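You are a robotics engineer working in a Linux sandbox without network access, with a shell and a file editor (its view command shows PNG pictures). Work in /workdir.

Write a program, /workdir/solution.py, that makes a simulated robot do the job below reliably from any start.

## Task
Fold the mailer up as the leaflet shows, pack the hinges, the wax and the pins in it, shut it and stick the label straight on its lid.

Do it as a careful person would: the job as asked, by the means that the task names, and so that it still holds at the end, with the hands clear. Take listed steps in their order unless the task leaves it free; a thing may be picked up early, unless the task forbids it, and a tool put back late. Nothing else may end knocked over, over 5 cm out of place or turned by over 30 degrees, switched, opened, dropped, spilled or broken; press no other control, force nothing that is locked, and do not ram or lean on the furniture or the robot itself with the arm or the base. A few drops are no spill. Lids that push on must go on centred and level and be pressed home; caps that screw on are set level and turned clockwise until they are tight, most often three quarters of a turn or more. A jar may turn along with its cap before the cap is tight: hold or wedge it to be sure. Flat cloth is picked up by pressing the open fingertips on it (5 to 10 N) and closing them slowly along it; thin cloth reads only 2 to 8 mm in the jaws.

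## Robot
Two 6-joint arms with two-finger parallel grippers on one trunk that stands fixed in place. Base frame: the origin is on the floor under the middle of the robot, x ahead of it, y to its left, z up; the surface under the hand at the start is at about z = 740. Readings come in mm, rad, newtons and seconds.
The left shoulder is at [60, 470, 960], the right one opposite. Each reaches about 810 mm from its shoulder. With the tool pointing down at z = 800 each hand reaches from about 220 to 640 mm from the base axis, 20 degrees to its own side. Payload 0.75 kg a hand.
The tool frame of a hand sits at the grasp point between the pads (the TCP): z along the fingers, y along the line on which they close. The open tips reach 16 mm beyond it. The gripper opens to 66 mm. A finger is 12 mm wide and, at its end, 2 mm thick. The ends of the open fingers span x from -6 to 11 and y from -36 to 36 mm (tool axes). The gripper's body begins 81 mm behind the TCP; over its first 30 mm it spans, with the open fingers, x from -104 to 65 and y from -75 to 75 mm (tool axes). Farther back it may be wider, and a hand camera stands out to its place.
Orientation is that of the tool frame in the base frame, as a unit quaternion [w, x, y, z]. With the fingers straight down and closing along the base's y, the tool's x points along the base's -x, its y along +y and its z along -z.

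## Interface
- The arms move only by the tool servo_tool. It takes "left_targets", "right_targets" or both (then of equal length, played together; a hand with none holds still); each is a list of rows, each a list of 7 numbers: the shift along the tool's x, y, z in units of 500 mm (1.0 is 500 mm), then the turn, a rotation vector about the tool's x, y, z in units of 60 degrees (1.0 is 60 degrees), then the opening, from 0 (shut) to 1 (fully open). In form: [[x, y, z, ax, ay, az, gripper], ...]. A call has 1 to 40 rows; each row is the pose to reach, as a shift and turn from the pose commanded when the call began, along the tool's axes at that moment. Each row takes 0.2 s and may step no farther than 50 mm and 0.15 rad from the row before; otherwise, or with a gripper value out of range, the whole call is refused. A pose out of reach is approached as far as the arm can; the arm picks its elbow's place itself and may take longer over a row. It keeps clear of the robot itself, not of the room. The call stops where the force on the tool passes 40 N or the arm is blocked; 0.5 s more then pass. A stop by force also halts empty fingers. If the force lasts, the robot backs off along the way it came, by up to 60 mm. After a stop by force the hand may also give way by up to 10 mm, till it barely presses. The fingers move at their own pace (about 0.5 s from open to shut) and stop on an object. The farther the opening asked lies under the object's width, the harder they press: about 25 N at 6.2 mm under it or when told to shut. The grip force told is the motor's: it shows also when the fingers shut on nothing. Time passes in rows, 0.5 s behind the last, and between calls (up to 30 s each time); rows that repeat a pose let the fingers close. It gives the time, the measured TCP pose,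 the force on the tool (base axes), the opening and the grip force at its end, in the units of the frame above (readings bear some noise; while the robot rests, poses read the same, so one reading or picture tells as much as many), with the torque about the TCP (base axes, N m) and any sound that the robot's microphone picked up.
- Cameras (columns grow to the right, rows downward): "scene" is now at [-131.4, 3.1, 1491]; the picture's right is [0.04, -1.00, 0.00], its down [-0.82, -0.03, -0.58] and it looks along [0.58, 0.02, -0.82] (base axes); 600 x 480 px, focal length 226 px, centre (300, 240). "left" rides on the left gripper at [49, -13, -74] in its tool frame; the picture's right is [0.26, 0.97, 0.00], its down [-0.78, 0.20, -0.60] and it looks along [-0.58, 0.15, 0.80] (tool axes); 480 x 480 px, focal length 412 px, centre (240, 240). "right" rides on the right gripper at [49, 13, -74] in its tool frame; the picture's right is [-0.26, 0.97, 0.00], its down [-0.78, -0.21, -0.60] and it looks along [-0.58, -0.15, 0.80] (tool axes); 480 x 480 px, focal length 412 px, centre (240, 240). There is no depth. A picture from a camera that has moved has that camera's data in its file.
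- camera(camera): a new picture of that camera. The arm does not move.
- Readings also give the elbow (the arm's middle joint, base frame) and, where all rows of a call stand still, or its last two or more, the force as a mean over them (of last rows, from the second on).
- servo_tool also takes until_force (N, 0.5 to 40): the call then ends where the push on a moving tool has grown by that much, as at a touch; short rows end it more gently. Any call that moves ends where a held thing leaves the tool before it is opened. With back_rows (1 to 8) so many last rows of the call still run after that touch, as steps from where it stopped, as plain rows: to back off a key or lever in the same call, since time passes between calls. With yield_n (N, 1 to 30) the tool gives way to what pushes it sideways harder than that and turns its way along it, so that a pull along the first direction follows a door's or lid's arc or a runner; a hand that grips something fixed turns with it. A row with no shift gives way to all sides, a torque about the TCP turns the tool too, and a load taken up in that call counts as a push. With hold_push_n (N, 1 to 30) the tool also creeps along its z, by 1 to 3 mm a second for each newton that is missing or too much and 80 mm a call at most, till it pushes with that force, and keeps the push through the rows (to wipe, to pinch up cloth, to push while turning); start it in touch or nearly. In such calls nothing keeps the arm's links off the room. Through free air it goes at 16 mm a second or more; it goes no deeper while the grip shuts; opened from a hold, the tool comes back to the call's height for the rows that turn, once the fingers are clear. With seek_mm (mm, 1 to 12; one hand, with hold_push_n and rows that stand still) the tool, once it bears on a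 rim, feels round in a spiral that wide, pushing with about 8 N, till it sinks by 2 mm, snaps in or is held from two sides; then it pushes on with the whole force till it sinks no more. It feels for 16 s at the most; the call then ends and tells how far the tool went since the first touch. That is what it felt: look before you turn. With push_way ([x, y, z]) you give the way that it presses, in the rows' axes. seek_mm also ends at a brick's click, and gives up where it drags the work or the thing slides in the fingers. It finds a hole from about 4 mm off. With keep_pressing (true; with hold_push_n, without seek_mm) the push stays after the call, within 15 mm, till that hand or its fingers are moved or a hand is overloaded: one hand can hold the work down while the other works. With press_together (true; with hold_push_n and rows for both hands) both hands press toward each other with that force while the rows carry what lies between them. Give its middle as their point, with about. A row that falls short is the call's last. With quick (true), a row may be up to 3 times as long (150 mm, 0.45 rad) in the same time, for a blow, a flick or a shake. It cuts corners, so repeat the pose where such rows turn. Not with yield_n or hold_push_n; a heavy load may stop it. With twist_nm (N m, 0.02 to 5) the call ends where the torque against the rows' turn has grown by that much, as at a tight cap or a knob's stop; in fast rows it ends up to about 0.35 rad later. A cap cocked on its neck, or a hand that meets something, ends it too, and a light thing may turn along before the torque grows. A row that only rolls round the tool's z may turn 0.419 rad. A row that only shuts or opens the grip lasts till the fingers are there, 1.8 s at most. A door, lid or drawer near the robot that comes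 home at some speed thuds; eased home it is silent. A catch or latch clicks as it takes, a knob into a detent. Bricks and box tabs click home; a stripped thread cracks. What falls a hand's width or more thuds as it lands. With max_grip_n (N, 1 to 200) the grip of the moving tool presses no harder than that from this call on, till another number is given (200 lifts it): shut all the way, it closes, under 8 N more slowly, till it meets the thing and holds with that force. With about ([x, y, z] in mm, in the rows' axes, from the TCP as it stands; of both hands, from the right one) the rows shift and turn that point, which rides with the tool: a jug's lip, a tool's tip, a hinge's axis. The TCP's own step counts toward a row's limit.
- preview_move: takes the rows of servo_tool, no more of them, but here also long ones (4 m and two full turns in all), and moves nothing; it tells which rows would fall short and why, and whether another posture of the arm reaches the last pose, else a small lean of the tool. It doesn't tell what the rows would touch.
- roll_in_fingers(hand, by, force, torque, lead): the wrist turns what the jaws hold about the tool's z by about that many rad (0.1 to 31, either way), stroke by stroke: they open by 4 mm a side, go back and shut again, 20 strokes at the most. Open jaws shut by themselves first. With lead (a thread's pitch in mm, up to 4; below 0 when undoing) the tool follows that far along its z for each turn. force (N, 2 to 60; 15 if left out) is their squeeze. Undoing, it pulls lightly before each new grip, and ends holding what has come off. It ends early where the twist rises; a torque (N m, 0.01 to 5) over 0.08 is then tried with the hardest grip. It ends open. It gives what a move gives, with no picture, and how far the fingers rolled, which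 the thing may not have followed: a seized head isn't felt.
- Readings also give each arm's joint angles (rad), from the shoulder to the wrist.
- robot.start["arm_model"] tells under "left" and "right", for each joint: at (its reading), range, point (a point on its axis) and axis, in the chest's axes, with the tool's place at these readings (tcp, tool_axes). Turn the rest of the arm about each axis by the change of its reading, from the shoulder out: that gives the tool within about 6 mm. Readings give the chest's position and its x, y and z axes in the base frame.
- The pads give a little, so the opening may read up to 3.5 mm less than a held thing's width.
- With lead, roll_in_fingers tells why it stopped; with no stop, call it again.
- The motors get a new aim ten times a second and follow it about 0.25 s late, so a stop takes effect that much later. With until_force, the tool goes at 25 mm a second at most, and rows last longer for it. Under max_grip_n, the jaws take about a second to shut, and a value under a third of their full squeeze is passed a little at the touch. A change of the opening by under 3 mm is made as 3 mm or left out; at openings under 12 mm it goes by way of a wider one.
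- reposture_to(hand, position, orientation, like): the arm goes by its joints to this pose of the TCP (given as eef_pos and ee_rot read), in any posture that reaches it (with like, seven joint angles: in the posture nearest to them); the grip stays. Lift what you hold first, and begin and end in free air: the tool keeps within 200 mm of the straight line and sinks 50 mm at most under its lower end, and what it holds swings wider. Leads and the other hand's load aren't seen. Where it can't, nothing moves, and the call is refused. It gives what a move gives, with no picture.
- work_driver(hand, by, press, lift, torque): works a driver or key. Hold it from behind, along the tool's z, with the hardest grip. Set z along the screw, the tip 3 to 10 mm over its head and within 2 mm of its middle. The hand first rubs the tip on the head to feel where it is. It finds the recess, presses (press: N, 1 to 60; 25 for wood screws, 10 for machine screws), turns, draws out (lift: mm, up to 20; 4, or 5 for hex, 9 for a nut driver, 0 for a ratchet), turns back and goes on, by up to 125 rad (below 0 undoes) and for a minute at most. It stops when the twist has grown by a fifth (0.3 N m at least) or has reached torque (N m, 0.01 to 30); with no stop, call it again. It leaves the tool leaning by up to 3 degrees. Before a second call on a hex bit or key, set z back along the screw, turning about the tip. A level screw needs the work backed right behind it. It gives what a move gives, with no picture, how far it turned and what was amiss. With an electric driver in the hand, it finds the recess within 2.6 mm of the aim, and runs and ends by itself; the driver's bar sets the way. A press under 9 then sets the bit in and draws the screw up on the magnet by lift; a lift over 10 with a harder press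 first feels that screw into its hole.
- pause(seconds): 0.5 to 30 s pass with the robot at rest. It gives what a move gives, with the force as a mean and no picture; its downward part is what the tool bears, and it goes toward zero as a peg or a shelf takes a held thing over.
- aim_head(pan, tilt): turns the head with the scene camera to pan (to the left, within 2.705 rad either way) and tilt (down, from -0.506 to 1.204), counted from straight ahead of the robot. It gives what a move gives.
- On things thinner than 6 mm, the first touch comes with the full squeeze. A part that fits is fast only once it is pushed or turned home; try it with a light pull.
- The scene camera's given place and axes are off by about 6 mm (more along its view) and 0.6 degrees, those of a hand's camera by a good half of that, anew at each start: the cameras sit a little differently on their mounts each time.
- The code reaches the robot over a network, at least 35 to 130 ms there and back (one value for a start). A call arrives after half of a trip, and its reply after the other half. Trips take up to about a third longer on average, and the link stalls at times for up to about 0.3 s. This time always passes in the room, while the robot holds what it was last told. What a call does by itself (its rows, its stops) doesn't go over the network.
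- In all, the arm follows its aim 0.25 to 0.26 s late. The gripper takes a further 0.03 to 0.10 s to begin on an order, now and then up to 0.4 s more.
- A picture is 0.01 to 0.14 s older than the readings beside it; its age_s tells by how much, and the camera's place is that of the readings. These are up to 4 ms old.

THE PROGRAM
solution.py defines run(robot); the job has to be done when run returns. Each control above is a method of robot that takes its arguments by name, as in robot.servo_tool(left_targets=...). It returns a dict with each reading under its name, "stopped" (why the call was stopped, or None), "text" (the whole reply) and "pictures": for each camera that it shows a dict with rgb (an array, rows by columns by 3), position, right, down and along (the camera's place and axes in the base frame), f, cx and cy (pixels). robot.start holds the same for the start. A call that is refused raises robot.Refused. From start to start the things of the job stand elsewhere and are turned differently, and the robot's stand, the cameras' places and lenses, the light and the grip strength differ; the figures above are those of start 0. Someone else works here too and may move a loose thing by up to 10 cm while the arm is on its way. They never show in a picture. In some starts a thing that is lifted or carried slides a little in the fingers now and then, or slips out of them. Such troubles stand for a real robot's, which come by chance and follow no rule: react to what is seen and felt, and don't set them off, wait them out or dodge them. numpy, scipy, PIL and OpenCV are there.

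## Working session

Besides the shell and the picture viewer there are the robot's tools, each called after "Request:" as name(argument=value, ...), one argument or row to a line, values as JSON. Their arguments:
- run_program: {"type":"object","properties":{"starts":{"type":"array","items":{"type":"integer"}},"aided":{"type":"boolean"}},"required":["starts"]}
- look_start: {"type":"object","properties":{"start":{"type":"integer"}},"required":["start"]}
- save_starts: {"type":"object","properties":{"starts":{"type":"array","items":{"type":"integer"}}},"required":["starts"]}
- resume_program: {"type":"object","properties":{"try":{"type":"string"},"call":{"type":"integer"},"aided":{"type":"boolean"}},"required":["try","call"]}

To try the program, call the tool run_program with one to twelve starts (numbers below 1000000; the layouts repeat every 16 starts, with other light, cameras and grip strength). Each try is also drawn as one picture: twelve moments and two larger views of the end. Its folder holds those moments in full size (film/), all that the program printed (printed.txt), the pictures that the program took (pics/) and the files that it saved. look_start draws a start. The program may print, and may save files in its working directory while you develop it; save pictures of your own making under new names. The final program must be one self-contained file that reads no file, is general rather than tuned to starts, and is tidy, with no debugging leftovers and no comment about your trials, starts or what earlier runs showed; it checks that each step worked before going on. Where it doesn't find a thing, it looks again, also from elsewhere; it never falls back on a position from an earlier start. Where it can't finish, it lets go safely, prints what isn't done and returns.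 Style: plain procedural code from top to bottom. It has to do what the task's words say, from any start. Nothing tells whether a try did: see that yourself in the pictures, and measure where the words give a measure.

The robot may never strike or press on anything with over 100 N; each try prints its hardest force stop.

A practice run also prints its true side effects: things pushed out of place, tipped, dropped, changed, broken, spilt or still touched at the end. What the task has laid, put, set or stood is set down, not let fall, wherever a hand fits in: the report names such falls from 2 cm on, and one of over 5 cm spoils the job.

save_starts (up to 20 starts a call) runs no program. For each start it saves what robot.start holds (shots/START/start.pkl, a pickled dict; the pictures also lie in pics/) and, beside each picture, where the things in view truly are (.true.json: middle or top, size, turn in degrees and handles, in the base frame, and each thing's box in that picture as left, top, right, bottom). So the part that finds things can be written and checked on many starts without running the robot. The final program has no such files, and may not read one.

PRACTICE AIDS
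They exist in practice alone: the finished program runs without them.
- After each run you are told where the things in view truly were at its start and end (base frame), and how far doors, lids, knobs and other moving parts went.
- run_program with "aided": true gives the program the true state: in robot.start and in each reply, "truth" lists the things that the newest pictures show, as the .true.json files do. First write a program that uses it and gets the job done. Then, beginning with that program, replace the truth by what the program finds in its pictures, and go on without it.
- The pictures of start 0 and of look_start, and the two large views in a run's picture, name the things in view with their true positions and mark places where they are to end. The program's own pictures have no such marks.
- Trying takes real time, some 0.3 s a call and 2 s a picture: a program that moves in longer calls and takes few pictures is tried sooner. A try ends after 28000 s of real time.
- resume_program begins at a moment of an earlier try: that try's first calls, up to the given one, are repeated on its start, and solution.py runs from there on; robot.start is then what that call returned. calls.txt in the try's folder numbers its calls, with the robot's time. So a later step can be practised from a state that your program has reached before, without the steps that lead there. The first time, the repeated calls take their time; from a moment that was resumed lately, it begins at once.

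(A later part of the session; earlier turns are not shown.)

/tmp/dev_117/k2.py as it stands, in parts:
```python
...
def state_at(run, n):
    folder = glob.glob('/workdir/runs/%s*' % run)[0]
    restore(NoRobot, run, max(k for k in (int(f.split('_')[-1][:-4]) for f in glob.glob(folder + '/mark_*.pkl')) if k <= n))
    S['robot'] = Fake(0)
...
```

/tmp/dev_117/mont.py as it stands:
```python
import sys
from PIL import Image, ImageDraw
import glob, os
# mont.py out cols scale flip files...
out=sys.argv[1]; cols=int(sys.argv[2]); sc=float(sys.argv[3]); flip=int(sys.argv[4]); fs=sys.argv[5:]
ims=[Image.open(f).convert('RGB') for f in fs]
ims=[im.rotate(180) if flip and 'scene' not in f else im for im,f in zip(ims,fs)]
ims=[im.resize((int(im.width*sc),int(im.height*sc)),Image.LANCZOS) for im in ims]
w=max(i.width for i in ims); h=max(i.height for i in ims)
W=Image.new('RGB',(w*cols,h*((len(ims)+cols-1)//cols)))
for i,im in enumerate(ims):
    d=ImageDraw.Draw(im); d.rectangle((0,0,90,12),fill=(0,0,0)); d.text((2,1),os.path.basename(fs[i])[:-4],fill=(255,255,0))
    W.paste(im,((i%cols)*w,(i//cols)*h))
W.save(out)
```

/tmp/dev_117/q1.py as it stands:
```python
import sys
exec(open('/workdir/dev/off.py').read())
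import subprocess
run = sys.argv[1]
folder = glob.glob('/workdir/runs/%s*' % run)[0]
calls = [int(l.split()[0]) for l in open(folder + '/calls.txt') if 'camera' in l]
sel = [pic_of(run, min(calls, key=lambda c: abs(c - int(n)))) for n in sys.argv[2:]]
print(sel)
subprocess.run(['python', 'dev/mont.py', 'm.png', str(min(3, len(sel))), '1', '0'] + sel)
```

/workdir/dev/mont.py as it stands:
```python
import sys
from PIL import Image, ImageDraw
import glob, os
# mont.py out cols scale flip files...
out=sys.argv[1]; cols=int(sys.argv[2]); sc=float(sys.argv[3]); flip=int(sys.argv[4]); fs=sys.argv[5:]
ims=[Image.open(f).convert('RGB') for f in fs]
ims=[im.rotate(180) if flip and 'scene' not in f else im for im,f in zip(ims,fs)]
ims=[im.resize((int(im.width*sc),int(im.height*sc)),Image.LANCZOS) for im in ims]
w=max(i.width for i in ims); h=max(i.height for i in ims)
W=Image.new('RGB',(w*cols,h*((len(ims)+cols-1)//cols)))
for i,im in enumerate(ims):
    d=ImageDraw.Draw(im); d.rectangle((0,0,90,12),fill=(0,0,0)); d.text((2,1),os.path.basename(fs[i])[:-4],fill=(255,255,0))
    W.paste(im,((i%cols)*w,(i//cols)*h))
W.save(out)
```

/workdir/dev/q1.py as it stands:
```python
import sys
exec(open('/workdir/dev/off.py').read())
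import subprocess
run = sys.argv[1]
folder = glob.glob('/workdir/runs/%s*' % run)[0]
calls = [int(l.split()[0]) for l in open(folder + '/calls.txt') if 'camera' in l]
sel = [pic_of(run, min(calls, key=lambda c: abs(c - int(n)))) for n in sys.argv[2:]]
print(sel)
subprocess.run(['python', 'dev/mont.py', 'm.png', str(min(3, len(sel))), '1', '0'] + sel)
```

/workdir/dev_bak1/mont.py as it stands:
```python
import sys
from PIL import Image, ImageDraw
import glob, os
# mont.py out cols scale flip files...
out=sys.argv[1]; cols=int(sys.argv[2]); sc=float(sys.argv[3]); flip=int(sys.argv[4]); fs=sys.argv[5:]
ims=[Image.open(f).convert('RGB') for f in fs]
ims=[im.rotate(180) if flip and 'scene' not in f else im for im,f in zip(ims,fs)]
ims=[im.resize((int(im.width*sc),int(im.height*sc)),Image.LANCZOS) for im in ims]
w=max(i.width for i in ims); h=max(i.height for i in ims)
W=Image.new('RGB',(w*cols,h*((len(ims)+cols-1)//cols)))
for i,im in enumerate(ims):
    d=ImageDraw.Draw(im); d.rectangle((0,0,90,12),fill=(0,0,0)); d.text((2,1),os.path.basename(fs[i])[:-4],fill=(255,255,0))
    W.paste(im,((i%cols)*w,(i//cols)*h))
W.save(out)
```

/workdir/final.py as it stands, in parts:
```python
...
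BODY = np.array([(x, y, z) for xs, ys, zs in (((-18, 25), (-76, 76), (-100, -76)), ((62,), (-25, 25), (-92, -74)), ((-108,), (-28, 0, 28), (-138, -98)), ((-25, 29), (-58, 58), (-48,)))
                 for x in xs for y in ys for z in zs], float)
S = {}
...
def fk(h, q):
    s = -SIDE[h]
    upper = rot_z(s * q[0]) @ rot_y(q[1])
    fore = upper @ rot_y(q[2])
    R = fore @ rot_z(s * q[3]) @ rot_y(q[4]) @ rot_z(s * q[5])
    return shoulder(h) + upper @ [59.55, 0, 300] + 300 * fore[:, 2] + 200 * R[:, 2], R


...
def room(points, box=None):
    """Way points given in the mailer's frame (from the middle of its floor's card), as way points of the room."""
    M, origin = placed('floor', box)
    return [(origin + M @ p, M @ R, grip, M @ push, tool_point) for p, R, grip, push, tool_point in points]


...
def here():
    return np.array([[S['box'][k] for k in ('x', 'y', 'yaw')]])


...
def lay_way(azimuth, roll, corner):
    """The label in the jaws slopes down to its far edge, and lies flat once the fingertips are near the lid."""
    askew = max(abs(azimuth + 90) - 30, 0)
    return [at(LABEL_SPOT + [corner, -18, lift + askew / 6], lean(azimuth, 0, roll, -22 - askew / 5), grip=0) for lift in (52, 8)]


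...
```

```bash
cd /workdir; python dev/q1.py 119_start45 1408 1410 1424 1431 1446 1453
```

```text
['/workdir/runs/119_start45/pics/1463_left.png', '/workdir/runs/119_start45/pics/1465_left.png', '/workdir/runs/119_start45/pics/1479_left.png', '/workdir/runs/119_start45/pics/1486_scene.png', '/workdir/runs/119_start45/pics/1501_scene.png', '/workdir/runs/119_start45/pics/1508_left.png']
```

View /workdir/m.png

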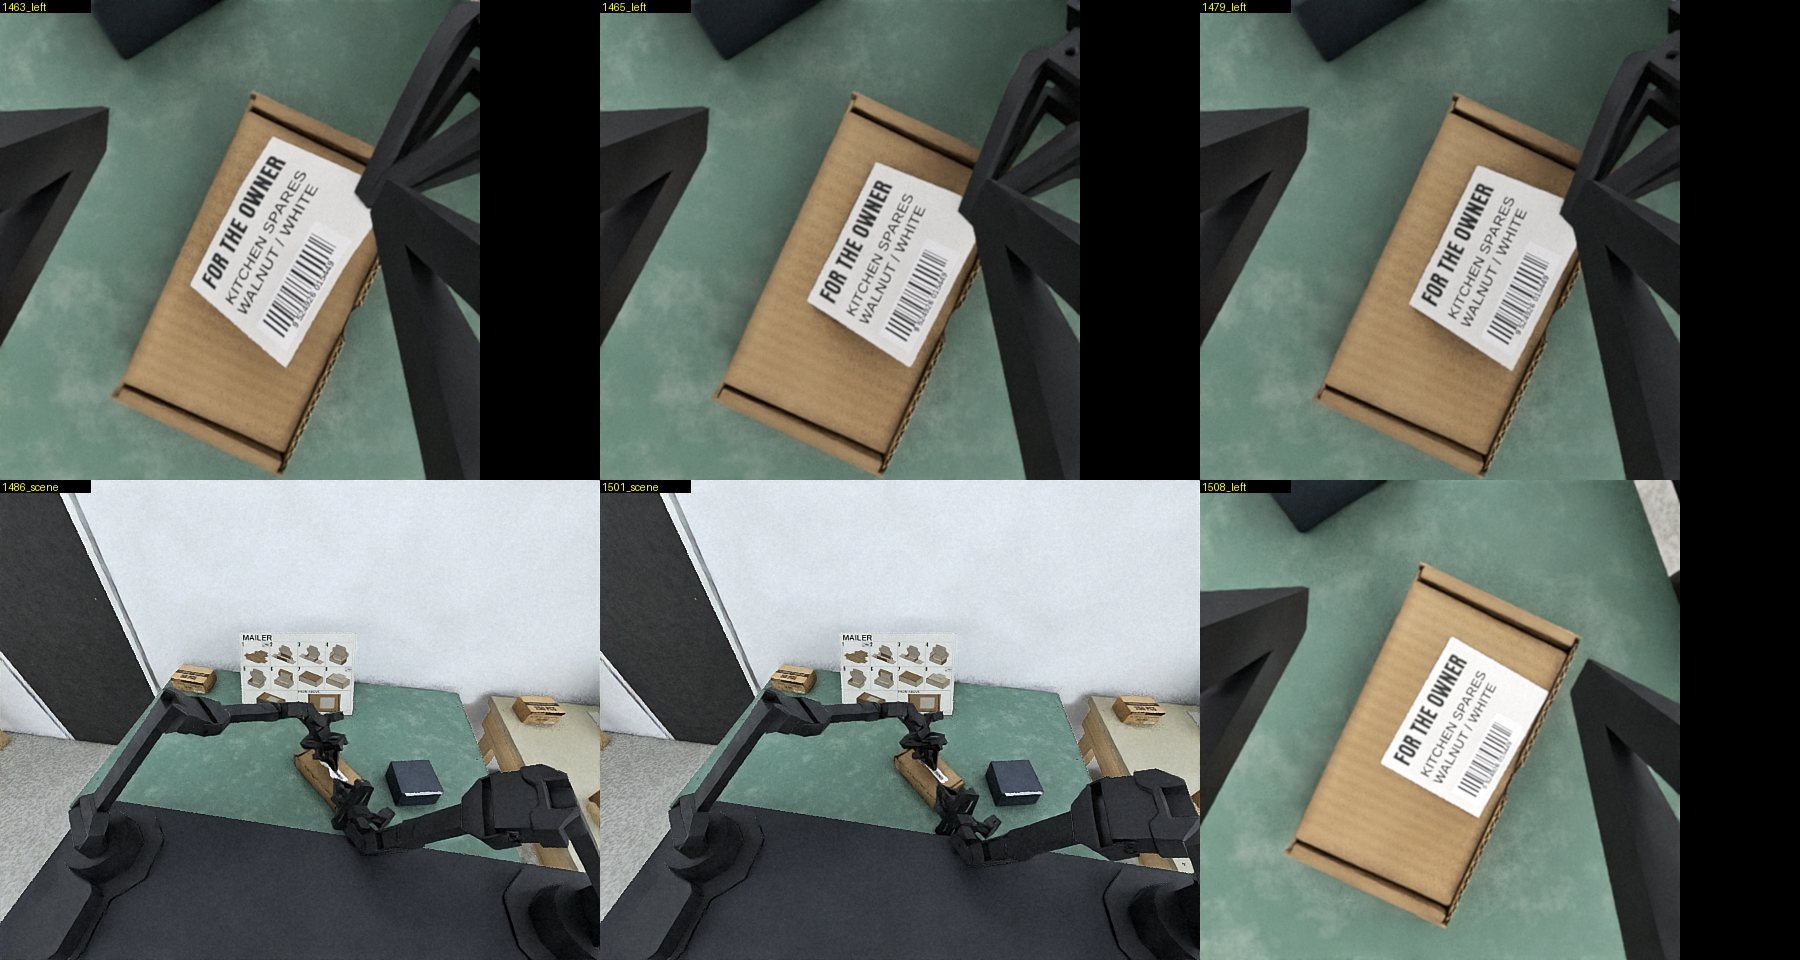

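```bash
cd /workdir; awk '/STICK_LABEL/{f=1} f' runs/119_start47/log.txt | cut -c1-230 | head -40; grep "short by" runs/119_start57/log.txt | cut -c1-230; grep -h "short by" runs/11[4-9]*/log.txt | grep -o "(row [0-9]*: [^;]*" | sed 's/row [0-9]*//' | sort | uniq -c; cat dev/k2.py
```

```text
1419  STICK_LABEL t=3946
1424   label [ 357.  -245.8  -95.4] (array([-5. , -0.8]), np.float64(-0.4)) 2
1426   route 2 [380.   30.   52.5]
1426   slide fingers 0 l 2/2 [380.   30.   52.5]
1437     end [-1.  5.  0.] [ -0.   1. -14.] [-3.  2. 11.]
1442   seen l [-2.9 -3.4 -0.4] 2 (384 34 51) front:89 back:91 lid:91 tuck:88 i-:90 w-:93 i+:90 w+:92 | w-+12 w+-5
1442   peel (-135, 90, -35) (np.float64(1.0109947453903165), 28, 110)
1443    ! None ['right hand out of reach, approached as far as the arm can: row 34 (row 34: the arm would meet the other arm; short by 14.0 mm and 0.052 rad)']
1444    ! None ['right hand out of reach, approached as far as the arm can: row 1 (row 1: the arm would meet the other arm; short by 10.0 mm and 0.017 rad)']
1445    grip r 0.0 19.5
1446    ! None ['right hand out of reach, approached as far as the arm can: row 1 (row 1: the arm would meet the other arm; short by 10.0 mm and 0.017 rad)']
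1450   ! None ['right hand out of reach, approached as far as the arm can: row 2 (row 2: the arm would meet the other arm; short by 5.0 mm and 0.017 rad)']
1451   ! None ['left hand out of reach, approached as far as the arm can: row 2 (row 2: the arm would meet the other arm; short by 8.0 mm and 0.087 rad)']
1453   snap share 0.0
1453   label off [-305.  -192.9    0. ] -163.8 ('label', array([-232.4, -156.8,   75. ]), -146, 0)
1454   ! None ['right hand out of reach, approached as far as the arm can: row 1 (row 1: the arm would meet the other arm; short by 3.0 mm and 0.035 rad)']
1455   snap share 0.5
1455   label off [17.8 59.8  0. ] 0.0 ('label', array([-232.4, -156.8,   75. ]), -146, 0)
1456   ! None ['right hand out of reach, approached as far as the arm can: row 1 (row 1: the arm would meet the other arm; short by 8.0 mm and 0.017 rad)']
1457   snap share 0.5
1457   label off [17.3 60.3  0. ] -0.1 ('label', array([-232.4, -156.8,   75. ]), -146, 0)
1458   ! None ['right hand out of reach, approached as far as the arm can: row 1 (row 1: the arm would meet the other arm; short by 8.0 mm and 0.017 rad)']
1459   snap share 0.484375
1459   label off [17.2 60.2  0. ] 0.1 ('label', array([-232.4, -156.8,   75. ]), -146, 0)
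1460   ! None ['right hand out of reach, approached as far as the arm can: row 1 (row 1: the arm would meet the other arm; short by 8.0 mm and 0.017 rad)']
1461   snap share 0.5
1461   label off [17.  60.1  0. ] 0.1 ('label', array([-232.4, -156.8,   75. ]), -146, 0)
1462   ! None ['right hand out of reach, approached as far as the arm can: row 1 (row 1: the arm would meet the other arm; short by 8.0 mm and 0.017 rad)']
1463   snap share 0.484375
1463   label off [17.  60.2  0. ] 0.0 ('label', array([-232.4, -156.8,   75. ]), -146, 0)
1464   ! None ['right hand out of reach, approached as far as the arm can: row 1 (row 1: the arm would meet the other arm; short by 9.0 mm and 0.017 rad)']
1465   snap share 0.5
1465   label off [16.3 61.7  0. ] 0.2 ('label', array([-232.4, -156.8,   75. ]), -146, 0)
1466   ! None ['right hand out of reach, approached as far as the arm can: row 1 (row 1: the arm would meet the other arm; short by 7.0 mm and 0.017 rad)']
1467   snap share 0.5
1467   label off [15.9 61.9  0. ] 0.3 ('label', array([-232.4, -156.8,   75. ]), -146, 0)
1468   ! None ['right hand out of reach, approached as far as the arm can: row 1 (row 1: the arm would meet the other arm; short by 9.0 mm and 0.017 rad)']
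1469   snap share 0.484375
1469   label off [15.8 62.   0. ] 0.3 ('label', array([-232.4, -156.8,   75. ]), -146, 0)
1470   ! None ['right hand out of reach, approached as far as the arm can: row 1 (row 1: the arm would meet the other arm; short by 9.0 mm and 0.017 rad)']
1549   ! None ['right hand out of reach, approached as far as the arm can: row 20 (row 20: the arm would meet the other arm; short by 10.0 mm and 0.035 rad)']
1550   ! None ['left hand out of reach, approached as far as the arm can: row 2 (row 2: the arm would meet the other arm; short by 9.0 mm and 0.087 rad)']
     20 (: joint 2 at its end (1 is at the shoulder)
      1 (: joint 4 at its end (1 is at the shoulder)
      2 (: joint 5 at its end (1 is at the shoulder)
     63 (: joint 6 at its end (1 is at the shoulder)
      2 (: the arm can't take that pose from this posture
      1 (: the arm is stretched
     37 (: the arm would meet the other arm
     22 (: the arm would meet the robot's body
import sys
exec(open('/workdir/dev/off.py').read())
np.set_printoptions(precision=2, suppress=True)
def state_at(run, n):
    folder = glob.glob('/workdir/runs/%s*' % run)[0]
    restore(NoRobot, run, max(k for k in (int(f.split('_')[-1][:-4]) for f in glob.glob(folder + '/mark_*.pkl')) if k <= n))
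    S['robot'] = Fake(0)
def holds_here():
    return [(k[0], ''.join(h[0] for h in hs), round(float(s[0]), 2)) for k, hs, s in slide_holds(here()) if s[0] < 1.3]
if __name__ == '__main__':
  tiles = []
  for run, n in (('117_start32', 190), ('117_start42', 187), ('117_start40', 447), ('117_start36', 760), ('117_start38', 861)):
    state_at(run, n); print(run, here(), {k: round(v) for k, v in S['box'].items() if abs(v) > 2 and k in PANELS}); print('  ', holds_here())
    im = np.dstack([S['heights'].clip(0, 100) * 2.5, S['bulk'].clip(0, 100) * 2.5, S['table'] * 120]).astype(np.uint8).copy(); draw(im, S['box'], (255, 255, 255)); tiles.append(im[::-1, ::-1])
    if run[-2:] in ('36', '38'): print('  roll', job_strain(roll_job('+'), GRID[::1, ::2, ::2].reshape(-1, 3)).min())
  montage(tiles, 3)
```

```bash
cd /workdir; cat dev/off.py | head -60; grep -l "robot's body" runs/*/log.txt runs/*/printed.txt; cat > dev/l1.py <<'P'
exec(open('/workdir/dev/k2.py').read().split("if __name__")[0])
for run, n, grip in (('119_start45', 1425, (-30, -90, 35)), ('119_start59', 1402, (-30, -90, 35))):
    state_at(run, n); p, R = fk('right', S['aim']['right']); print(run, here(), p, 'wrist', p - 200 * R[:, 2], 'q', S['aim']['right'])
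    B = p + BODY @ R.T; print(B[np.argsort(B[:, 0])[:5]])
    p, R, *_ = room(lay_way(*grip))[1]; print('plan', p, p - 200 * R[:, 2], R)
P
python dev/l1.py
```

```text
import pickle, sys, time, json, glob
exec(open('/workdir/solution.py').read())
from PIL import Image
class Fake:
    Refused = KeyboardInterrupt
    def __init__(s, n): s.start = pickle.load(open(f'/workdir/shots/{n}/start.pkl', 'rb')); s.pics = s.start['pictures']
    def camera(s, camera): return dict(s.start, pictures=s.pics)
def true_things(n): return {t['name']: t for c in ('left', 'right', 'scene') for t in json.load(open(f'/workdir/shots/{n}/pics/000_{c}.true.json'))['things']}
def fake_heights(n):
    begin(Fake(n)); T = S['T'] = true_things(n); m = T['mailer']
    S['box'] = dict({k: 0.0 for k in PANELS}, x=m['centre'][0], y=m['centre'][1], yaw=np.radians(m['yaw']))
    view = look('scene'); map_things(view); H = np.zeros(MAP_X.shape, np.float32)
    def put(c, size, yaw, h):
        P = np.array([(a * size[0] / 2, b * size[1] / 2, 0) for a, b in ((1, 1), (1, -1), (-1, -1), (-1, 1))]) @ rot_z(np.radians(yaw)).T + [c[0], c[1], 0]
        cv2.fillPoly(H, [np.round(cells(P)).astype(np.int32)], h)
    table, card = table_and_card(view)
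    for k in ('hinges', 'wax', 'pins'): put(T[k]['centre'], T[k]['size'], T[k]['yaw'], T[k]['size'][2])
    L = T['label']; d = rot_z(np.radians(L['yaw']))[:, 1]
    put(L['centre'] + 48 * d, (120, 118), L['yaw'], 76); put(L['centre'], (90, 70), L['yaw'], 76)
    white = cv2.morphologyEx(((from_above(view, view['light']) > 140) & ~table & ~card & (MAP_X > 560) & (H == 0) & (np.abs(MAP_Y - 100) < 420)).astype(np.uint8), cv2.MORPH_OPEN, np.ones((3, 3)))
    k, lab, st, _ = cv2.connectedComponentsWithStats(white)
    for i in range(1, k):
        if st[i, 4] > 600:
            hull = cv2.convexHull(np.argwhere(lab == i)[:, ::-1].astype(np.int32)); cv2.fillPoly(H, [hull], 300)
            x0 = MAP_X[lab == i].min()
            if x0 < 800: H[(MAP_X > x0 + 10) & (MAP_Y > -50) & (MAP_Y < 300)] = 300
    S['heights'] = cv2.dilate(H, disk(2))
    return view
def draw(im, box, col):
    for k, sh in SHAPES.items():
        R, p = placed(k, box); cv2.polylines(im, [np.round(cells(np.c_[sh, np.zeros(len(sh))] @ R.T + p)).astype(np.int32)], True, col, 1)
def montage(tiles, cols=4, name='m.png'):
    while len(tiles) % cols: tiles.append(0 * tiles[0])
    Image.fromarray(np.vstack([np.hstack(tiles[i:i + cols]) for i in range(0, len(tiles), cols)])).save('/workdir/' + name)
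def load(f):
    j = json.load(open(f[:-4] + '.json')); rgb = cv2.GaussianBlur(np.asarray(Image.open(f).convert('RGB'), np.float32), (0, 0), 0.7) + 4
    g = (np.array(j['position']), pic_axes(j)); name = f[:-4].split('_')[-1]
    v = dict(name=name, rgb=rgb, f=j['f'], centre=np.array([j['cx'], j['cy']]) - 0.5, given=g, joints=None)
    if name != 'scene':
        R = g[1] @ S['mount'][name][1].T; v['joints'] = ik(name, g[0] - R @ S['mount'][name][0], R)
    return prepared(v)
def overlay(v, box, col=(255, 0, 0), im=None):
    im = np.ascontiguousarray(v['rgb'].clip(0, 255).astype(np.uint8)) if im is None else im
    for k, sh in SHAPES.items():
        R, p = placed(k, box); cv2.polylines(im, [np.round(project(v, np.c_[sh, np.zeros(len(sh))] @ R.T + p).clip(-3000, 3000) * 16).astype(np.int32)], True, col, 1, cv2.LINE_AA, 4)
    return im
class NoRobot: start = None; Refused = KeyboardInterrupt
def log(*a): print(*a)

def pic_of(run, n):
    folder = glob.glob('/workdir/runs/%s*' % run)[0]
    calls = [int(l.split()[0]) for l in open(folder + '/calls.txt') if 'camera' in l]
    pics = sorted(glob.glob(folder + '/pics/*.png'), key=lambda f: int(f.split('/')[-1].split('_')[0]))[3:]
    return pics[calls.index(n)]
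runs/101_start0/log.txt
runs/101_start7/log.txt
runs/101_start9/log.txt
runs/119_start45/log.txt
runs/119_start59/log.txt
runs/018_start7/printed.txt
runs/022_start13/printed.txt
runs/023_start13/printed.txt
runs/052_start7/printed.txt
runs/085_start7/printed.txt
119_start45 [[390.65   8.46  -2.36]] [319.2  -7.3 839.8] wrist [142.77 -93.28 878.26] q [ 1.35  0.73  1.92 -2.1   1.1  -1.5 ]
[[ 196.04   -2.76  804.99]
 [ 209.1   -38.52  784.99]
 [ 210.21   13.5   864.73]
 [ 217.21    7.56  800.37]
 [ 220.2  -146.58  791.92]]
plan [325.66 -25.17 813.94] [140.42 -84.18 860.89] [[-0.18  0.33  0.93]
 [ 0.9  -0.33  0.3 ]
 [ 0.41  0.88 -0.23]]
119_start59 [[383.44  65.87  -2.22]] [331.   22.2 832.2] wrist [156.55 -64.31 877.86] q [ 1.34  0.79  1.78 -2.06  1.01 -1.55]
[[ 206.23   27.65  803.85]
 [ 218.16   -7.7   782.47]
 [ 223.48   42.63  863.12]
 [ 227.16   38.03  798.37]
 [ 229.32 -115.89  786.56]]
plan [323.68  23.65 813.94] [148.28 -60.2  860.89] [[-0.3   0.37  0.88]
 [ 0.86 -0.29  0.42]
 [ 0.41  0.88 -0.23]]
```

```bash
cd /workdir; awk '$1>=380 && $1<=520' runs/119_start52/log.txt | cut -c1-220; echo; awk '$1>=340 && $1<=450' runs/119_start57/log.txt | cut -c1-220
```

```text
 388   seen l [-4.   0.  -0.2] 3 (386 61 -121) front:6 back:77 lid:-31 tuck:20 be-:-16 be+?-16 
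 388   PINCH_UP ['front'] t=1018
 388    by left 0.62
 405    pinch w 56.0 g 6.4 [ 3. -3. 25.] z 2.1
 415   seen l [-3.6  0.3 -0.5] 3 (389 57 -122) front:19 back:77 lid:-31 tuck:20 be-:-16 be+:-16 
 415   by left 0.75
 424    ! stopped in row 2 (left hand): the force on the tool passed its limit at 40 N (the readings are from after the stop); the commanded pose is now the measured one []
 424    X together stopped in row 2 (left hand): the force on the tool passed its limit at 40 N (the readings are from after the stop); the commanded pose is now the measured one
 424    X stroke stopped in row 2 (left hand): the force on the tool passed its limit at 40 N (the readings are from after the stop); the commanded pose is now the measured one
 424   X fold_front stopped in row 2 (left hand): the force on the tool passed its limit at 40 N (the readings are from after the stop); the commanded pose is now the measured one
 424  BACK_OUT t=1118
 441  seen l [-4.6  0.6 -0.6] 3 (394 44 -122) front:19 back:76 lid:-31 tuck:20 be-:-16 be+?-16 
 441  FOLD_FRONT ['front'] t=1162
 441   by left 0.75
 454    ! stopped in row 2 (left hand): the force on the tool passed its limit at 41 N (the readings are from after the stop); the commanded pose is now the measured one []
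 454    X together stopped in row 2 (left hand): the force on the tool passed its limit at 41 N (the readings are from after the stop); the commanded pose is now the measured one
 454    X stroke stopped in row 2 (left hand): the force on the tool passed its limit at 41 N (the readings are from after the stop); the commanded pose is now the measured one
 454   X fold_front stopped in row 2 (left hand): the force on the tool passed its limit at 41 N (the readings are from after the stop); the commanded pose is now the measured one
 454  BACK_OUT t=1199
 471  seen l [-4.3  0.3 -0.1] 3 (399 31 -122) front:19 back:76 lid:-31 tuck:20 be-:-16 be+?-16 | w-+6
 471  FOLD_FRONT ['front'] t=1242
 471   by left 0.79
 485    ! stopped in row 2 (left hand): the force on the tool passed its limit at 41 N (the readings are from after the stop); the commanded pose is now the measured one []
 485    X together stopped in row 2 (left hand): the force on the tool passed its limit at 41 N (the readings are from after the stop); the commanded pose is now the measured one
 485    X stroke stopped in row 2 (left hand): the force on the tool passed its limit at 41 N (the readings are from after the stop); the commanded pose is now the measured one
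 485   X fold_front stopped in row 2 (left hand): the force on the tool passed its limit at 41 N (the readings are from after the stop); the commanded pose is now the measured one
 485  BACK_OUT t=1279
 502  seen l [-4.4 -0.9 -0.2] 3 (403 18 -121) front:20 back:76 lid:-32 tuck:20 be-:-16 be+:-16 | tuck+6
 502  BACK_OUT t=1329
 506  END t=1339 (403 18 -121) front:20 back:76 lid:-32 tuck:20 be-:-16 be+:-16 ('label', array([220. , 119.3,  75. ]), 8, 0)

 345    pinch w 59.8 g 8.2 [ 5. -4. 21.] z 1.0
 355   seen l [-7.1 -0.7  0.1] 3 (388 90 -119) front:18 back:77 lid:-30 tuck:18 be-:-12 be+:-12 | tuck+7
 355   by left 0.87
 369    ! stopped in row 2 (left hand): the force on the tool passed its limit at 48 N (the readings are from after the stop); the commanded pose is now the measured one []
 369    X together stopped in row 2 (left hand): the force on the tool passed its limit at 48 N (the readings are from after the stop); the commanded pose is now the measured one
 369    X stroke stopped in row 2 (left hand): the force on the tool passed its limit at 48 N (the readings are from after the stop); the commanded pose is now the measured one
 369   X fold_front stopped in row 2 (left hand): the force on the tool passed its limit at 48 N (the readings are from after the stop); the commanded pose is now the measured one
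 369  BACK_OUT t=1028
 386  seen l [-5.9 -1.   0. ] 3 (390 79 -118) front:20 back:76 lid:-30 tuck:18 be-:-12 be+:-12 | tuck+6
 386  FOLD_FRONT ['front'] t=1074
 386   by left 0.91
 398    ! stopped in row 2 (left hand): the force on the tool passed its limit at 50 N (the readings are from after the stop); the commanded pose is now the measured one []
 398    X together stopped in row 2 (left hand): the force on the tool passed its limit at 50 N (the readings are from after the stop); the commanded pose is now the measured one
 398    X stroke stopped in row 2 (left hand): the force on the tool passed its limit at 50 N (the readings are from after the stop); the commanded pose is now the measured one
 398   X fold_front stopped in row 2 (left hand): the force on the tool passed its limit at 50 N (the readings are from after the stop); the commanded pose is now the measured one
 398  BACK_OUT t=1113
 415  seen l [-7.5 -0.8 -0.2] 3 (395 67 -117) front:20 back:76 lid:-30 tuck:18 be-:-12 be+:-12 
 415  FOLD_FRONT ['front'] t=1156
 418   route 6 [ 380.   45. -150.]
 418   slide jaws 15 r 5/6 [ 380.    45.  -142.5]
 424   grip r 2.3 14.1
 440   seen l [-6.   0.7  0.3] 3 (386 47 -143) front:19 back:76 lid:-31 tuck:22 be-:-12 be+:-12 
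 440   by left 0.33
```

```bash
cd /workdir; awk '/FOLD_WING/{f=1} f' runs/119_start56/log.txt | cut -c1-200 | head -120
```

```text
1029  FOLD_WING ['wing-', 'wing+'] t=3042
1031   route 16 [470.   75.  142.5]
1031   slide jaws 16 l 16/16 [470.   75.  142.5]
1037   grip l 2.6 16.3
1048   seen l [ 4.7 -8.5 -0.1] 2 (471 84 143) front:89 back:89 lid:-29 tuck:23 i-:98 i+:92 
1048   by right 0.75
1058   grip r 2.1 19.0
1059   w j r [119  86 118] [-1 -2  3] F [ 1 -3  1] g2/19 l [ 1 10  2] [ 2 -3 -2] F [ 0  2 17] g66/0 | [ 8 -7] 1 w+1
1061    w t r [118  80 122] [0 0 2] F [-1  4  0] g2/19 l [ 1 10  2] [ 2 -3 -2] F [-1  2 18] g66/0 | [ 8 -7] 1 w+18
1063    w t r [112  73 127] [-1  0  2] F [-1  6  2] g2/19 l [ 1 10  2] [ 2 -3 -2] F [-2  1 16] g66/0 | [ 8 -7] 1 w+39
1065    w t r [103  68 131] [-1 -1  2] F [-2  5  1] g2/19 l [ 1 10  2] [ 2 -3 -2] F [-2  1 18] g66/0 | [ 8 -7] 1 w+59
1067    w t r [ 92  66 133] [-1 -1  3] F [-1  7  2] g2/19 l [ 1 10  2] [ 2 -3 -2] F [-1  1 16] g66/0 | [ 8 -7] 1 tuck23 w+79
1069    w t r [ 80  67 132] [-1 -2  3] F [-1  1  1] g2/18 l [ 1 10  2] [ 2 -3 -2] F [-2  2 17] g66/0 | [ 8 -7] 1 lid-33 tuck23 w+100
1071    w t r [ 69  73 129] [-1 -1  2] F [  1 -10   3] g2/19 l [ 1 10  2] [ 2 -3 -2] F [-2  1 17] g66/0 | [ 8 -7] 1 lid-35 tuck18 w+120
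1072   stroke 4N r e [-1 -1  2] F [  1 -10   3] g 2 19 (473 86 144) front:89 back:88 lid:-35 tuck:18 i-:98 i+:92 w+:120
1075   w m r [ 91  69 131] [-2  1  1] F [ 1 -7  2] g2/19 l [ 1 10  2] [ 2 -3 -2] F [-1  2 17] g66/0 | [ 8 -7] 1 tuck18 w+81
1077   w j r [ 91  70 132] [-2  2  2] F [-1  7 -1] g24/0 l [ 1 10  2] [ 2 -3 -2] F [-1  2 18] g66/0 | [ 8 -7] 1 tuck18 w+68
1079   w m r [122  94 113] [-1  2  0] F [-1  6  1] g50/0 l [ 1 10  2] [ 2 -3 -2] F [-2  1 18] g66/0 | [ 8 -7] 1 w+68
1084    w t r [104  93 112] [ 1  2 -2] F [ 2 -7 -2] g42/0 l [ 1 10  2] [ 2 -3 -2] F [-2  2 18] g66/0 | [ 8 -7] 1 w+69
1086    w t r [102  90 116] [15  3 -1] F [ 4 -1 -3] g32/0 l [ 1 10  2] [ 2 -3 -2] F [-2  2 16] g66/0 | [ 8 -7] 1 w+71
1088    w t r [101  88 118] [14  1  1] F [ 5  0 -1] g32/0 l [ 1 10  2] [ 2 -3 -2] F [-3  3 16] g66/0 | [ 8 -7] 1 w+72
1090    w t r [ 97  89 119] [21  2  3] F [10 -5  0] g29/0 l [ 0 10  2] [ 2 -3 -2] F [-4  3 15] g66/0 | [ 8 -6] 3 w+75
1092    w t r [ 95  90 119] [19  2  2] F [ 9 -3  1] g29/1 l [ 0 10  3] [ 1 -3 -2] F [-4  3 16] g66/0 | [ 7 -7] 3 w+77
1094    w t r [ 89  90 120] [21  2  4] F [10 -4  0] g24/1 l [ 0 10  2] [ 1 -3 -2] F [-6  2 14] g65/0 | [ 6 -7] 5 w+81
1096    w t r [ 89  90 119] [21  2  4] F [ 8 -3  2] g24/0 l [ 0 10  2] [ 1 -3 -2] F [-5  2 15] g65/0 | [ 6 -7] 5 w+81
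1098    w t r [ 89  92 119] [26  2  5] F [11 -4  1] g16/0 l [ 0 10  2] [ 1 -3 -2] F [-5  2 15] g65/0 | [ 6 -7] 5 w+81
1100    w t r [ 89  92 119] [26  2  5] F [10 -2  4] g16/0 l [ 0 10  2] [ 1 -3 -2] F [-6  2 14] g65/0 | [ 6 -7] 5 w+80
1102    w t r [ 89  92 119] [26  2  5] F [ 9 -3  2] g16/1 l [ 0 10  2] [ 1 -3 -2] F [-5  2 15] g65/0 | [ 6 -7] 5 w+80
1104    w t r [ 89  92 119] [26  2  5] F [11 -4  3] g16/0 l [-1 10  2] [ 1 -3 -2] F [-6  2 15] g65/0 | [ 6 -7] 6 w+80
1106    w t r [ 89  92 119] [26  2  5] F [10 -3  2] g16/0 l [-1 10  2] [ 1 -3 -2] F [-6  2 15] g65/0 | [ 6 -7] 6 w+80
1107   stroke 5N r e [26  2  5] F [10 -3  2] g 16 0 (475 85 149) front:89 back:91 lid?-32 tuck?18 i-:98 i+:92 w+:80
1110   w m r [101  92 113] [-2  2 -1] F [-1  1  1] g42/0 l [-1 10  2] [ 1 -3 -2] F [-4  1 16] g65/0 | [ 6 -9] 7 w+68
1118  seen l [ 5.1 -9.4 -1. ] 2 (475 88 150) front:90 back:91 lid:-28 tuck:23 i-:98 i+:92 w+:68 
1118  FOLD_WING ['wing-', 'wing+'] t=3298
1118   by right 0.76
1129   grip r 2.1 18.9
1130   w j r [ 98  58 132] [-1  0  1] F [ 1 -5  0] g2/19 l [ 0 10  3] [ 2 -3 -2] F [-5  1 17] g66/0 | [ 9 -8] 1 tuck22 w+70
1132    w t r [ 93  59 132] [-1  0  1] F [-1  5  0] g2/19 l [ 1 10  3] [ 2 -3 -2] F [-5  2 17] g66/0 | [ 9 -8] 1 w+78
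1134    w t r [ 88  62 132] [-1  1  1] F [-1  4  1] g2/19 l [ 1 10  3] [ 2 -3 -2] F [-4  2 17] g66/0 | [ 9 -8] 1 tuck22 w+86
1136    w t r [ 83  63 132] [-1  0  1] F [0 6 0] g2/19 l [ 1 10  3] [ 2 -3 -2] F [-4  1 16] g66/0 | [ 9 -8] 1 lid-32 tuck22 w+95
1138    w t r [ 78  67 131] [-1  0  1] F [0 3 1] g2/19 l [ 1 10  3] [ 2 -3 -2] F [-4  1 16] g66/0 | [ 9 -8] 1 lid-33 tuck22 w+103
1140    w t r [ 74  70 130] [-1  0  1] F [0 6 0] g2/19 l [ 1 10  3] [ 2 -3 -2] F [-4  2 16] g66/0 | [ 9 -8] 1 lid-34 tuck22 w+112
1142    w t r [ 69  74 127] [-1  0  0] F [ 0 -6  5] g2/19 l [ 1 10  2] [ 2 -3 -2] F [-4  1 17] g65/0 | [ 9 -8] 1 lid-35 tuck19 w+121
1143   stroke 0N r e [-1  0  0] F [ 0 -6  5] g 2 19 (476 90 150) front:89 back:87 lid:-35 tuck:19 i-:98 i+:92 w+:121
1146   w m r [ 78  70 129] [-1  3 -1] F [-1 -9  2] g2/19 l [ 1 10  2] [ 2 -3 -2] F [-4  2 17] g65/0 | [ 9 -8] 1 lid-39 tuck19 w+104
1148   w j r [ 79  70 130] [-1  4 -1] F [1 7 0] g24/0 l [ 1 10  2] [ 2 -3 -2] F [-4  2 16] g66/0 | [ 9 -8] 1 lid-36 tuck19 w+88
1150   w m r [122  94 113] [-1  2  0] F [0 5 1] g50/0 l [ 1 10  2] [ 2 -3 -2] F [-4  1 18] g66/0 | [ 9 -8] 1 w+71
1154    w t r [104  88 117] [ 1 -2  2] F [ 1 -8 -2] g42/0 l [ 1 10  2] [ 2 -3 -2] F [-3  1 16] g66/0 | [ 9 -8] 1 w+73
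1156    w t r [ 96  88 117] [9 1 0] F [1 4 2] g32/0 l [ 1 10  2] [ 2 -3 -2] F [-3  2 16] g65/0 | [ 9 -8] 1 w+92
1158    w t r [ 93  87 117] [6 0 0] F [2 7 2] g32/0 l [ 1 10  2] [ 2 -3 -2] F [-4  2 16] g65/0 | [ 9 -8] 1 w+98
1160    w t r [ 86  87 116] [10  0  0] F [ 4 -8 -1] g29/1 l [ 1 10  2] [ 2 -3 -2] F [-3  2 17] g65/0 | [ 9 -8] 1 lid-33 tuck18 w+122
1162    w t r [ 81  88 116] [ 5  0 -1] F [ 3 -6 -2] g29/0 l [ 1 10  2] [ 2 -3 -2] F [-3  1 16] g65/0 | [ 9 -8] 1 lid-33 tuck18 w+135
1164    w t r [ 64  88 116] [-4 -1  0] F [ 2 -6 -2] g24/1 l [ 1 10  2] [ 2 -3 -2] F [-3  1 17] g65/0 | [ 9 -8] 1 lid-37 tuck18 w+150
1166    w t r [ 60  90 114] [-3  0  0] F [ 2 -6 -2] g17/0 l [ 1 10  2] [ 2 -3 -2] F [-3  2 16] g65/0 | [ 9 -8] 1 lid-38 tuck18 w+160
1167   stroke 3N r e [-3  0  0] F [ 2 -6 -2] g 17 0 (476 90 150) front:89 back:89 lid:-38 tuck:18 i-:98 i+:92 w+:160
1170   w m r [101  90 118] [-2  0  4] F [ 0 -6  2] g43/1 l [ 1 10  2] [ 2 -3 -2] F [-3  1 16] g66/0 | [ 9 -8] 1 w+80
1178  seen l [ 5.  -9.2 -0.2] 2 (475 92 150) front:89 back:89 lid:-32 tuck:18 i-:98 i+:92 w+:81 
1178  FOLD_WING ['wing-'] t=3466
1180   route 3 [470.  45. 150.]
1180   slide jaws 12 l 3/3 [470.  45. 150.]
1185   grip l 2.2 31.2
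1195   seen l [ 4.5 -8.5 -0.4] 2 (467 54 151) front:89 back:89 lid:-30 tuck:18 i-:98 i+:92 w+:81 
1195   by right 0.66
1206   grip r 2.4 18.6
1207   w j r [-117   89  114] [3 0 0] F [-2 -5 -4] g2/19 l [ 0 10  3] [ 1 -4 -1] F [-4  3 17] g66/0 | [ 8 -7] 0 w--0
1209    w t r [-114   81  120] [4 0 0] F [3 3 0] g2/18 l [ 0 10  3] [ 1 -3 -1] F [-4  4 16] g66/0 | [ 9 -6] 0 w-18
1211    w t r [-110   73  125] [ 3 -1  0] F [5 5 0] g2/19 l [ 0 10  3] [ 1 -3 -1] F [-5  3 16] g66/0 | [ 9 -6] 0 w-38
1213    w t r [-102   69  128] [ 1 -1  0] F [ 4  6 -3] g2/18 l [ 0 10  3] [ 1 -3 -1] F [-3  2 17] g66/0 | [ 9 -6] 0 w-58
1215    w t r [-93  68 129] [ 0  0 -1] F [3 4 0] g2/18 l [ 0 10  3] [ 1 -3 -1] F [-4  3 17] g66/0 | [ 9 -6] 0 w-79
1217    w t r [-83  69 129] [-2 -1 -1] F [ -3 -11  -2] g2/18 l [ 0 10  3] [ 1 -4 -1] F [-4  3 18] g66/0 | [ 9 -6] 0 lid-32 tuck18 w-99
1219    w t r [-75  76 126] [-4  2 -1] F [ -3 -10  -2] g2/18 l [ 0 10  3] [ 1 -4 -1] F [-5  2 17] g66/0 | [ 9 -6] 0 lid-35 tuck15 w-119
1221    w t r [-75  76 126] [-4  2 -1] F [-4 -8 -4] g2/18 l [ 0 10  3] [ 1 -3 -1] F [-4  3 18] g66/0 | [ 9 -6] 0 lid-35 tuck15 w-119
1223    w t r [-75  76 125] [-4  2 -2] F [-4 -9  0] g2/18 l [ 0 10  3] [ 1 -3 -1] F [-4  4 17] g66/0 | [ 9 -6] 0 lid-36 tuck15 w-119
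1225    w t r [-75  76 125] [-4  2 -2] F [-3 -3 -6] g2/18 l [ 0 10  3] [ 1 -3 -1] F [-2  2 19] g66/0 | [ 9 -6] 0 lid-36 tuck15 w-119
1227    w t r [-74  76 125] [-4  2 -2] F [-4 -7 -4] g2/18 l [ 0 10  3] [ 1 -3 -1] F [-3  3 17] g66/0 | [ 9 -6] 0 lid-36 tuck15 w-119
1228   stroke 2N r e [-4  2 -2] F [-4 -7 -4] g 2 18 (467 55 151) front:88 back:88 lid:-36 tuck:15 i-:98 w-:119 i+:92 w+?81
1231   w m r [-91  70 128] [ 1  3 -2] F [2 5 0] g2/18 l [ 0 10  3] [ 2 -4 -2] F [-3  2 17] g66/0 | [ 9 -6] 0 w-80
1233   w j r [-92  70 128] [ 1  2 -2] F [ 0 -2  0] g24/0 l [ 0 10  3] [ 2 -4 -2] F [-3  2 17] g66/0 | [ 9 -6] 0 tuck18 w-70
1235   w m r [-123   95  112] [ 0  3 -1] F [3 5 1] g50/0 l [ 0 10  3] [ 2 -3 -2] F [-3  2 17] g66/0 | [ 9 -6] 0 w-70
1240    w t r [-104   93  111] [-1  3 -3] F [-4 -6 -3] g42/0 l [ 0 10  3] [ 2 -3 -2] F [-3  2 17] g66/0 | [ 9 -6] 0 w-71
1242    w t r [-103   93  116] [-16   6   0] F [-7 -6 -1] g32/0 l [ 0 10  3] [ 2 -4 -2] F [-1  3 18] g66/0 | [ 9 -6] 0 w-70
1244    w t r [-102   91  118] [-15   4   1] F [-7 -2 -1] g32/0 l [ 0 10  3] [ 2 -4 -2] F [-1  2 18] g66/0 | [ 9 -6] 0 w-72
1246    w t r [-98  93 119] [-22   6   2] F [-11  -4   0] g29/1 l [ 2 11  3] [ 3 -2 -2] F [-1  2 20] g66/0 | [10 -5] -1 w-73
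1248    w t r [-97  94 119] [-21   7   2] F [-11   0   2] g29/0 l [ 2 12  3] [ 4 -2 -2] F [ 1  2 19] g66/0 | [11 -4] -1 w-75
1250    w t r [-95  96 120] [-27   8   4] F [-13  -4   1] g24/0 l [ 3 13  3] [ 4 -1 -1] F [ 1  2 21] g66/0 | [12 -3] -2 w-76
1252    w t r [-95  96 120] [-27   7   4] F [-13  -1   3] g24/0 l [ 3 13  3] [ 4 -1 -1] F [ 1  2 20] g66/0 | [12 -3] -2 w-75
1254    w t r [-94  98 119] [-31   8   5] F [-14  -3   1] g16/1 l [ 3 13  3] [ 5  0 -1] F [ 2  1 21] g66/0 | [12 -2] -3 w-76
1256    w t r [-94  98 119] [-31   8   5] F [-13  -2   3] g16/1 l [ 4 13  3] [ 5  0 -2] F [ 1  2 21] g66/0 | [12 -2] -3 w-76
1258    w t r [-93  98 119] [-30   8   5] F [-13  -1   4] g16/1 l [ 4 13  3] [ 5  0 -2] F [ 0  2 20] g66/0 | [12 -2] -3 w-76
1260    w t r [-94  99 119] [-31   8   5] F [-13  -2   2] g16/1 l [ 4 13  3] [ 5  0 -2] F [ 2  2 20] g66/0 | [12 -2] -3 w-76
1262    w t r [-94  98 119] [-31   8   5] F [-11   1   2] g16/0 l [ 4 13  3] [ 5  0 -2] F [ 1  1 21] g66/1 | [12 -2] -3 w-76
1263   stroke 5N r e [-31   8   5] F [-11   1   2] g 16 0 (462 53 148) front:87 back:90 lid?-36 tuck?18 i-:98 w-:76 i+:92 w+?81
1266   w m r [-103   92  114] [ 0  2 -1] F [3 5 1] g42/0 l [ 4 13  2] [ 5  0 -2] F [ 1  2 20] g66/0 | [12 -2] -3 w-70
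1273  seen l [ 4.6 -9.7 -1. ] 2 (463 55 149) front:89 back:91 lid:-28 tuck:23 i-:98 w-:70 i+:93 w+:81 
1273  FOLD_WING ['wing-'] t=3710
1273   by right 0.69
1282   grip r 2.2 19.7
1283   w j r [-96  56 131] [ 0 -1  0] F [1 6 0] g2/20 l [ 0 11  2] [ 1 -3 -2] F [-2  2 17] g65/0 | [10 -7] 1 tuck21 w-74
1285    w t r [-92  59 131] [-1  0  0] F [ 1  3 -1] g2/19 l [ 0 11  2] [ 1 -3 -2] F [-4  1 15] g65/0 | [10 -7] 1 tuck21 w-81
1287    w t r [-88  61 131] [0 0 0] F [1 5 0] g2/19 l [ 0 11  2] [ 1 -2 -2] F [-3  2 17] g65/0 | [10 -7] 1 lid-32 tuck21 w-88
1289    w t r [-83  64 131] [0 0 0] F [1 3 0] g2/19 l [ 0 11  2] [ 2 -2 -2] F [-4  2 17] g66/0 | [10 -7] 1 lid-32 tuck21 w-96
1291    w t r [-79  66 130] [ 0 -1  0] F [ -3 -12  -1] g2/19 l [ 0 11  2] [ 2 -2 -2] F [-3  2 17] g66/0 | [10 -7] 1 lid-33 tuck21 w-104
1293    w t r [-75  70 128] [0 0 0] F [ -2 -11  -1] g2/19 l [ 0 11  2] [ 2 -2 -2] F [-5  1 17] g66/0 | [10 -7] 1 lid-35 tuck21 w-112
1295    w t r [-71  74 126] [0 0 0] F [ -4 -12  -1] g2/19 l [ 0 11  2] [ 2 -2 -2] F [-3  2 17] g66/0 | [10 -7] 1 lid-36 tuck21 w-120
1296   stroke 0N r e [0 0 0] F [ -4 -12  -1] g 2 19 (463 56 149) front:89 back:87 lid:-36 tuck:21 i-:98 w-:120 i+:93 w+?81
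1299   w m r [-78  70 128] [ 0  4 -2] F [3 9 0] g2/19 l [ 0 11  2] [ 2 -2 -2] F [-3  2 18] g66/0 | [10 -6] 1 lid-39 tuck21 w-104
1301   w j r [-79  70 129] [-1  3 -1] F [ 0 -2  1] g24/0 l [ 0 11  2] [ 2 -2 -2] F [-3  1 17] g66/0 | [10 -6] 1 lid-37 tuck20 w-87
1303   w m r [-123   95  112] [ 0  3 -1] F [3 5 1] g50/0 l [ 0 11  2] [ 2 -2 -2] F [-4  2 18] g66/0 | [10 -6] 1 lid-32 w-71
1308    w t r [-103   93  112] [ 0  3 -3] F [-3 -7 -2] g42/0 l [ 0 11  2] [ 2 -2 -2] F [-3  2 18] g66/0 | [10 -6] 1 lid-32 w-71
1310    w t r [-102   92  117] [-15   5   0] F [-6 -5 -1] g32/0 l [ 0 11  2] [ 2 -2 -2] F [-2  1 17] g66/0 | [10 -6] 1 tuck20 w-71
1312    w t r [-101   91  117] [-14   4   1] F [-4 -1  0] g32/0 l [ 0 11  2] [ 2 -2 -2] F [-1  1 18] g66/0 | [10 -6] 1 tuck20 w-71
1314    w t r [-97  92 119] [-21   4   3] F [-11  -3   0] g29/0 l [ 2 13  2] [ 3 -1 -2] F [ 0  2 19] g66/0 | [11 -5] -1 tuck21 w-73
1316    w t r [-96  93 119] [-20   6   3] F [-10   0   2] g29/1 l [ 2 13  2] [ 4  0 -2] F [ 1  2 20] g66/0 | [12 -4] -1 tuck21 w-75
1318    w t r [-96  94 120] [-28   5   4] F [-12  -3   1] g25/0 l [ 2 14  2] [ 4  0 -2] F [ 0  2 21] g66/0 | [12 -4] -1 tuck22 w-74
1320    w t r [-95  95 120] [-27   6   4] F [-13  -2   1] g25/1 l [ 3 14  2] [ 4  0 -2] F [ 1  2 20] g66/0 | [12 -4] -1 tuck22 w-74
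1322    w t r [-94  97 120] [-31   7   5] F [-12  -2   1] g16/1 l [ 3 14  2] [ 5  1 -2] F [ 0  1 20] g66/0 | [12 -3] -2 tuck24 w-75
1324    w t r [-94  97 120] [-31   7   5] F [-11   0   2] g16/1 l [ 3 15  2] [ 5  1 -2] F [-1  2 20] g66/0 | [12 -3] -2 tuck24 w-74
1326    w t r [-93  97 120] [-30   7   5] F [-10   1   3] g16/1 l [ 4 15  2] [ 5  1 -2] F [ 3  2 20] g66/0 | [13 -2] -2 tuck24 w-75
1328    w t r [-94  98 119] [-31   8   5] F [-10   0   3] g16/0 l [ 4 15  2] [ 5  1 -2] F [ 4  2 19] g66/0 | [13 -2] -2 tuck25 w-74
1330    w t r [-93  98 120] [-30   8   5] F [-10   0   2] g16/0 l [ 4 15  2] [ 5  1 -2] F [ 3  2 20] g66/0 | [13 -2] -2 tuck25 w-74
```

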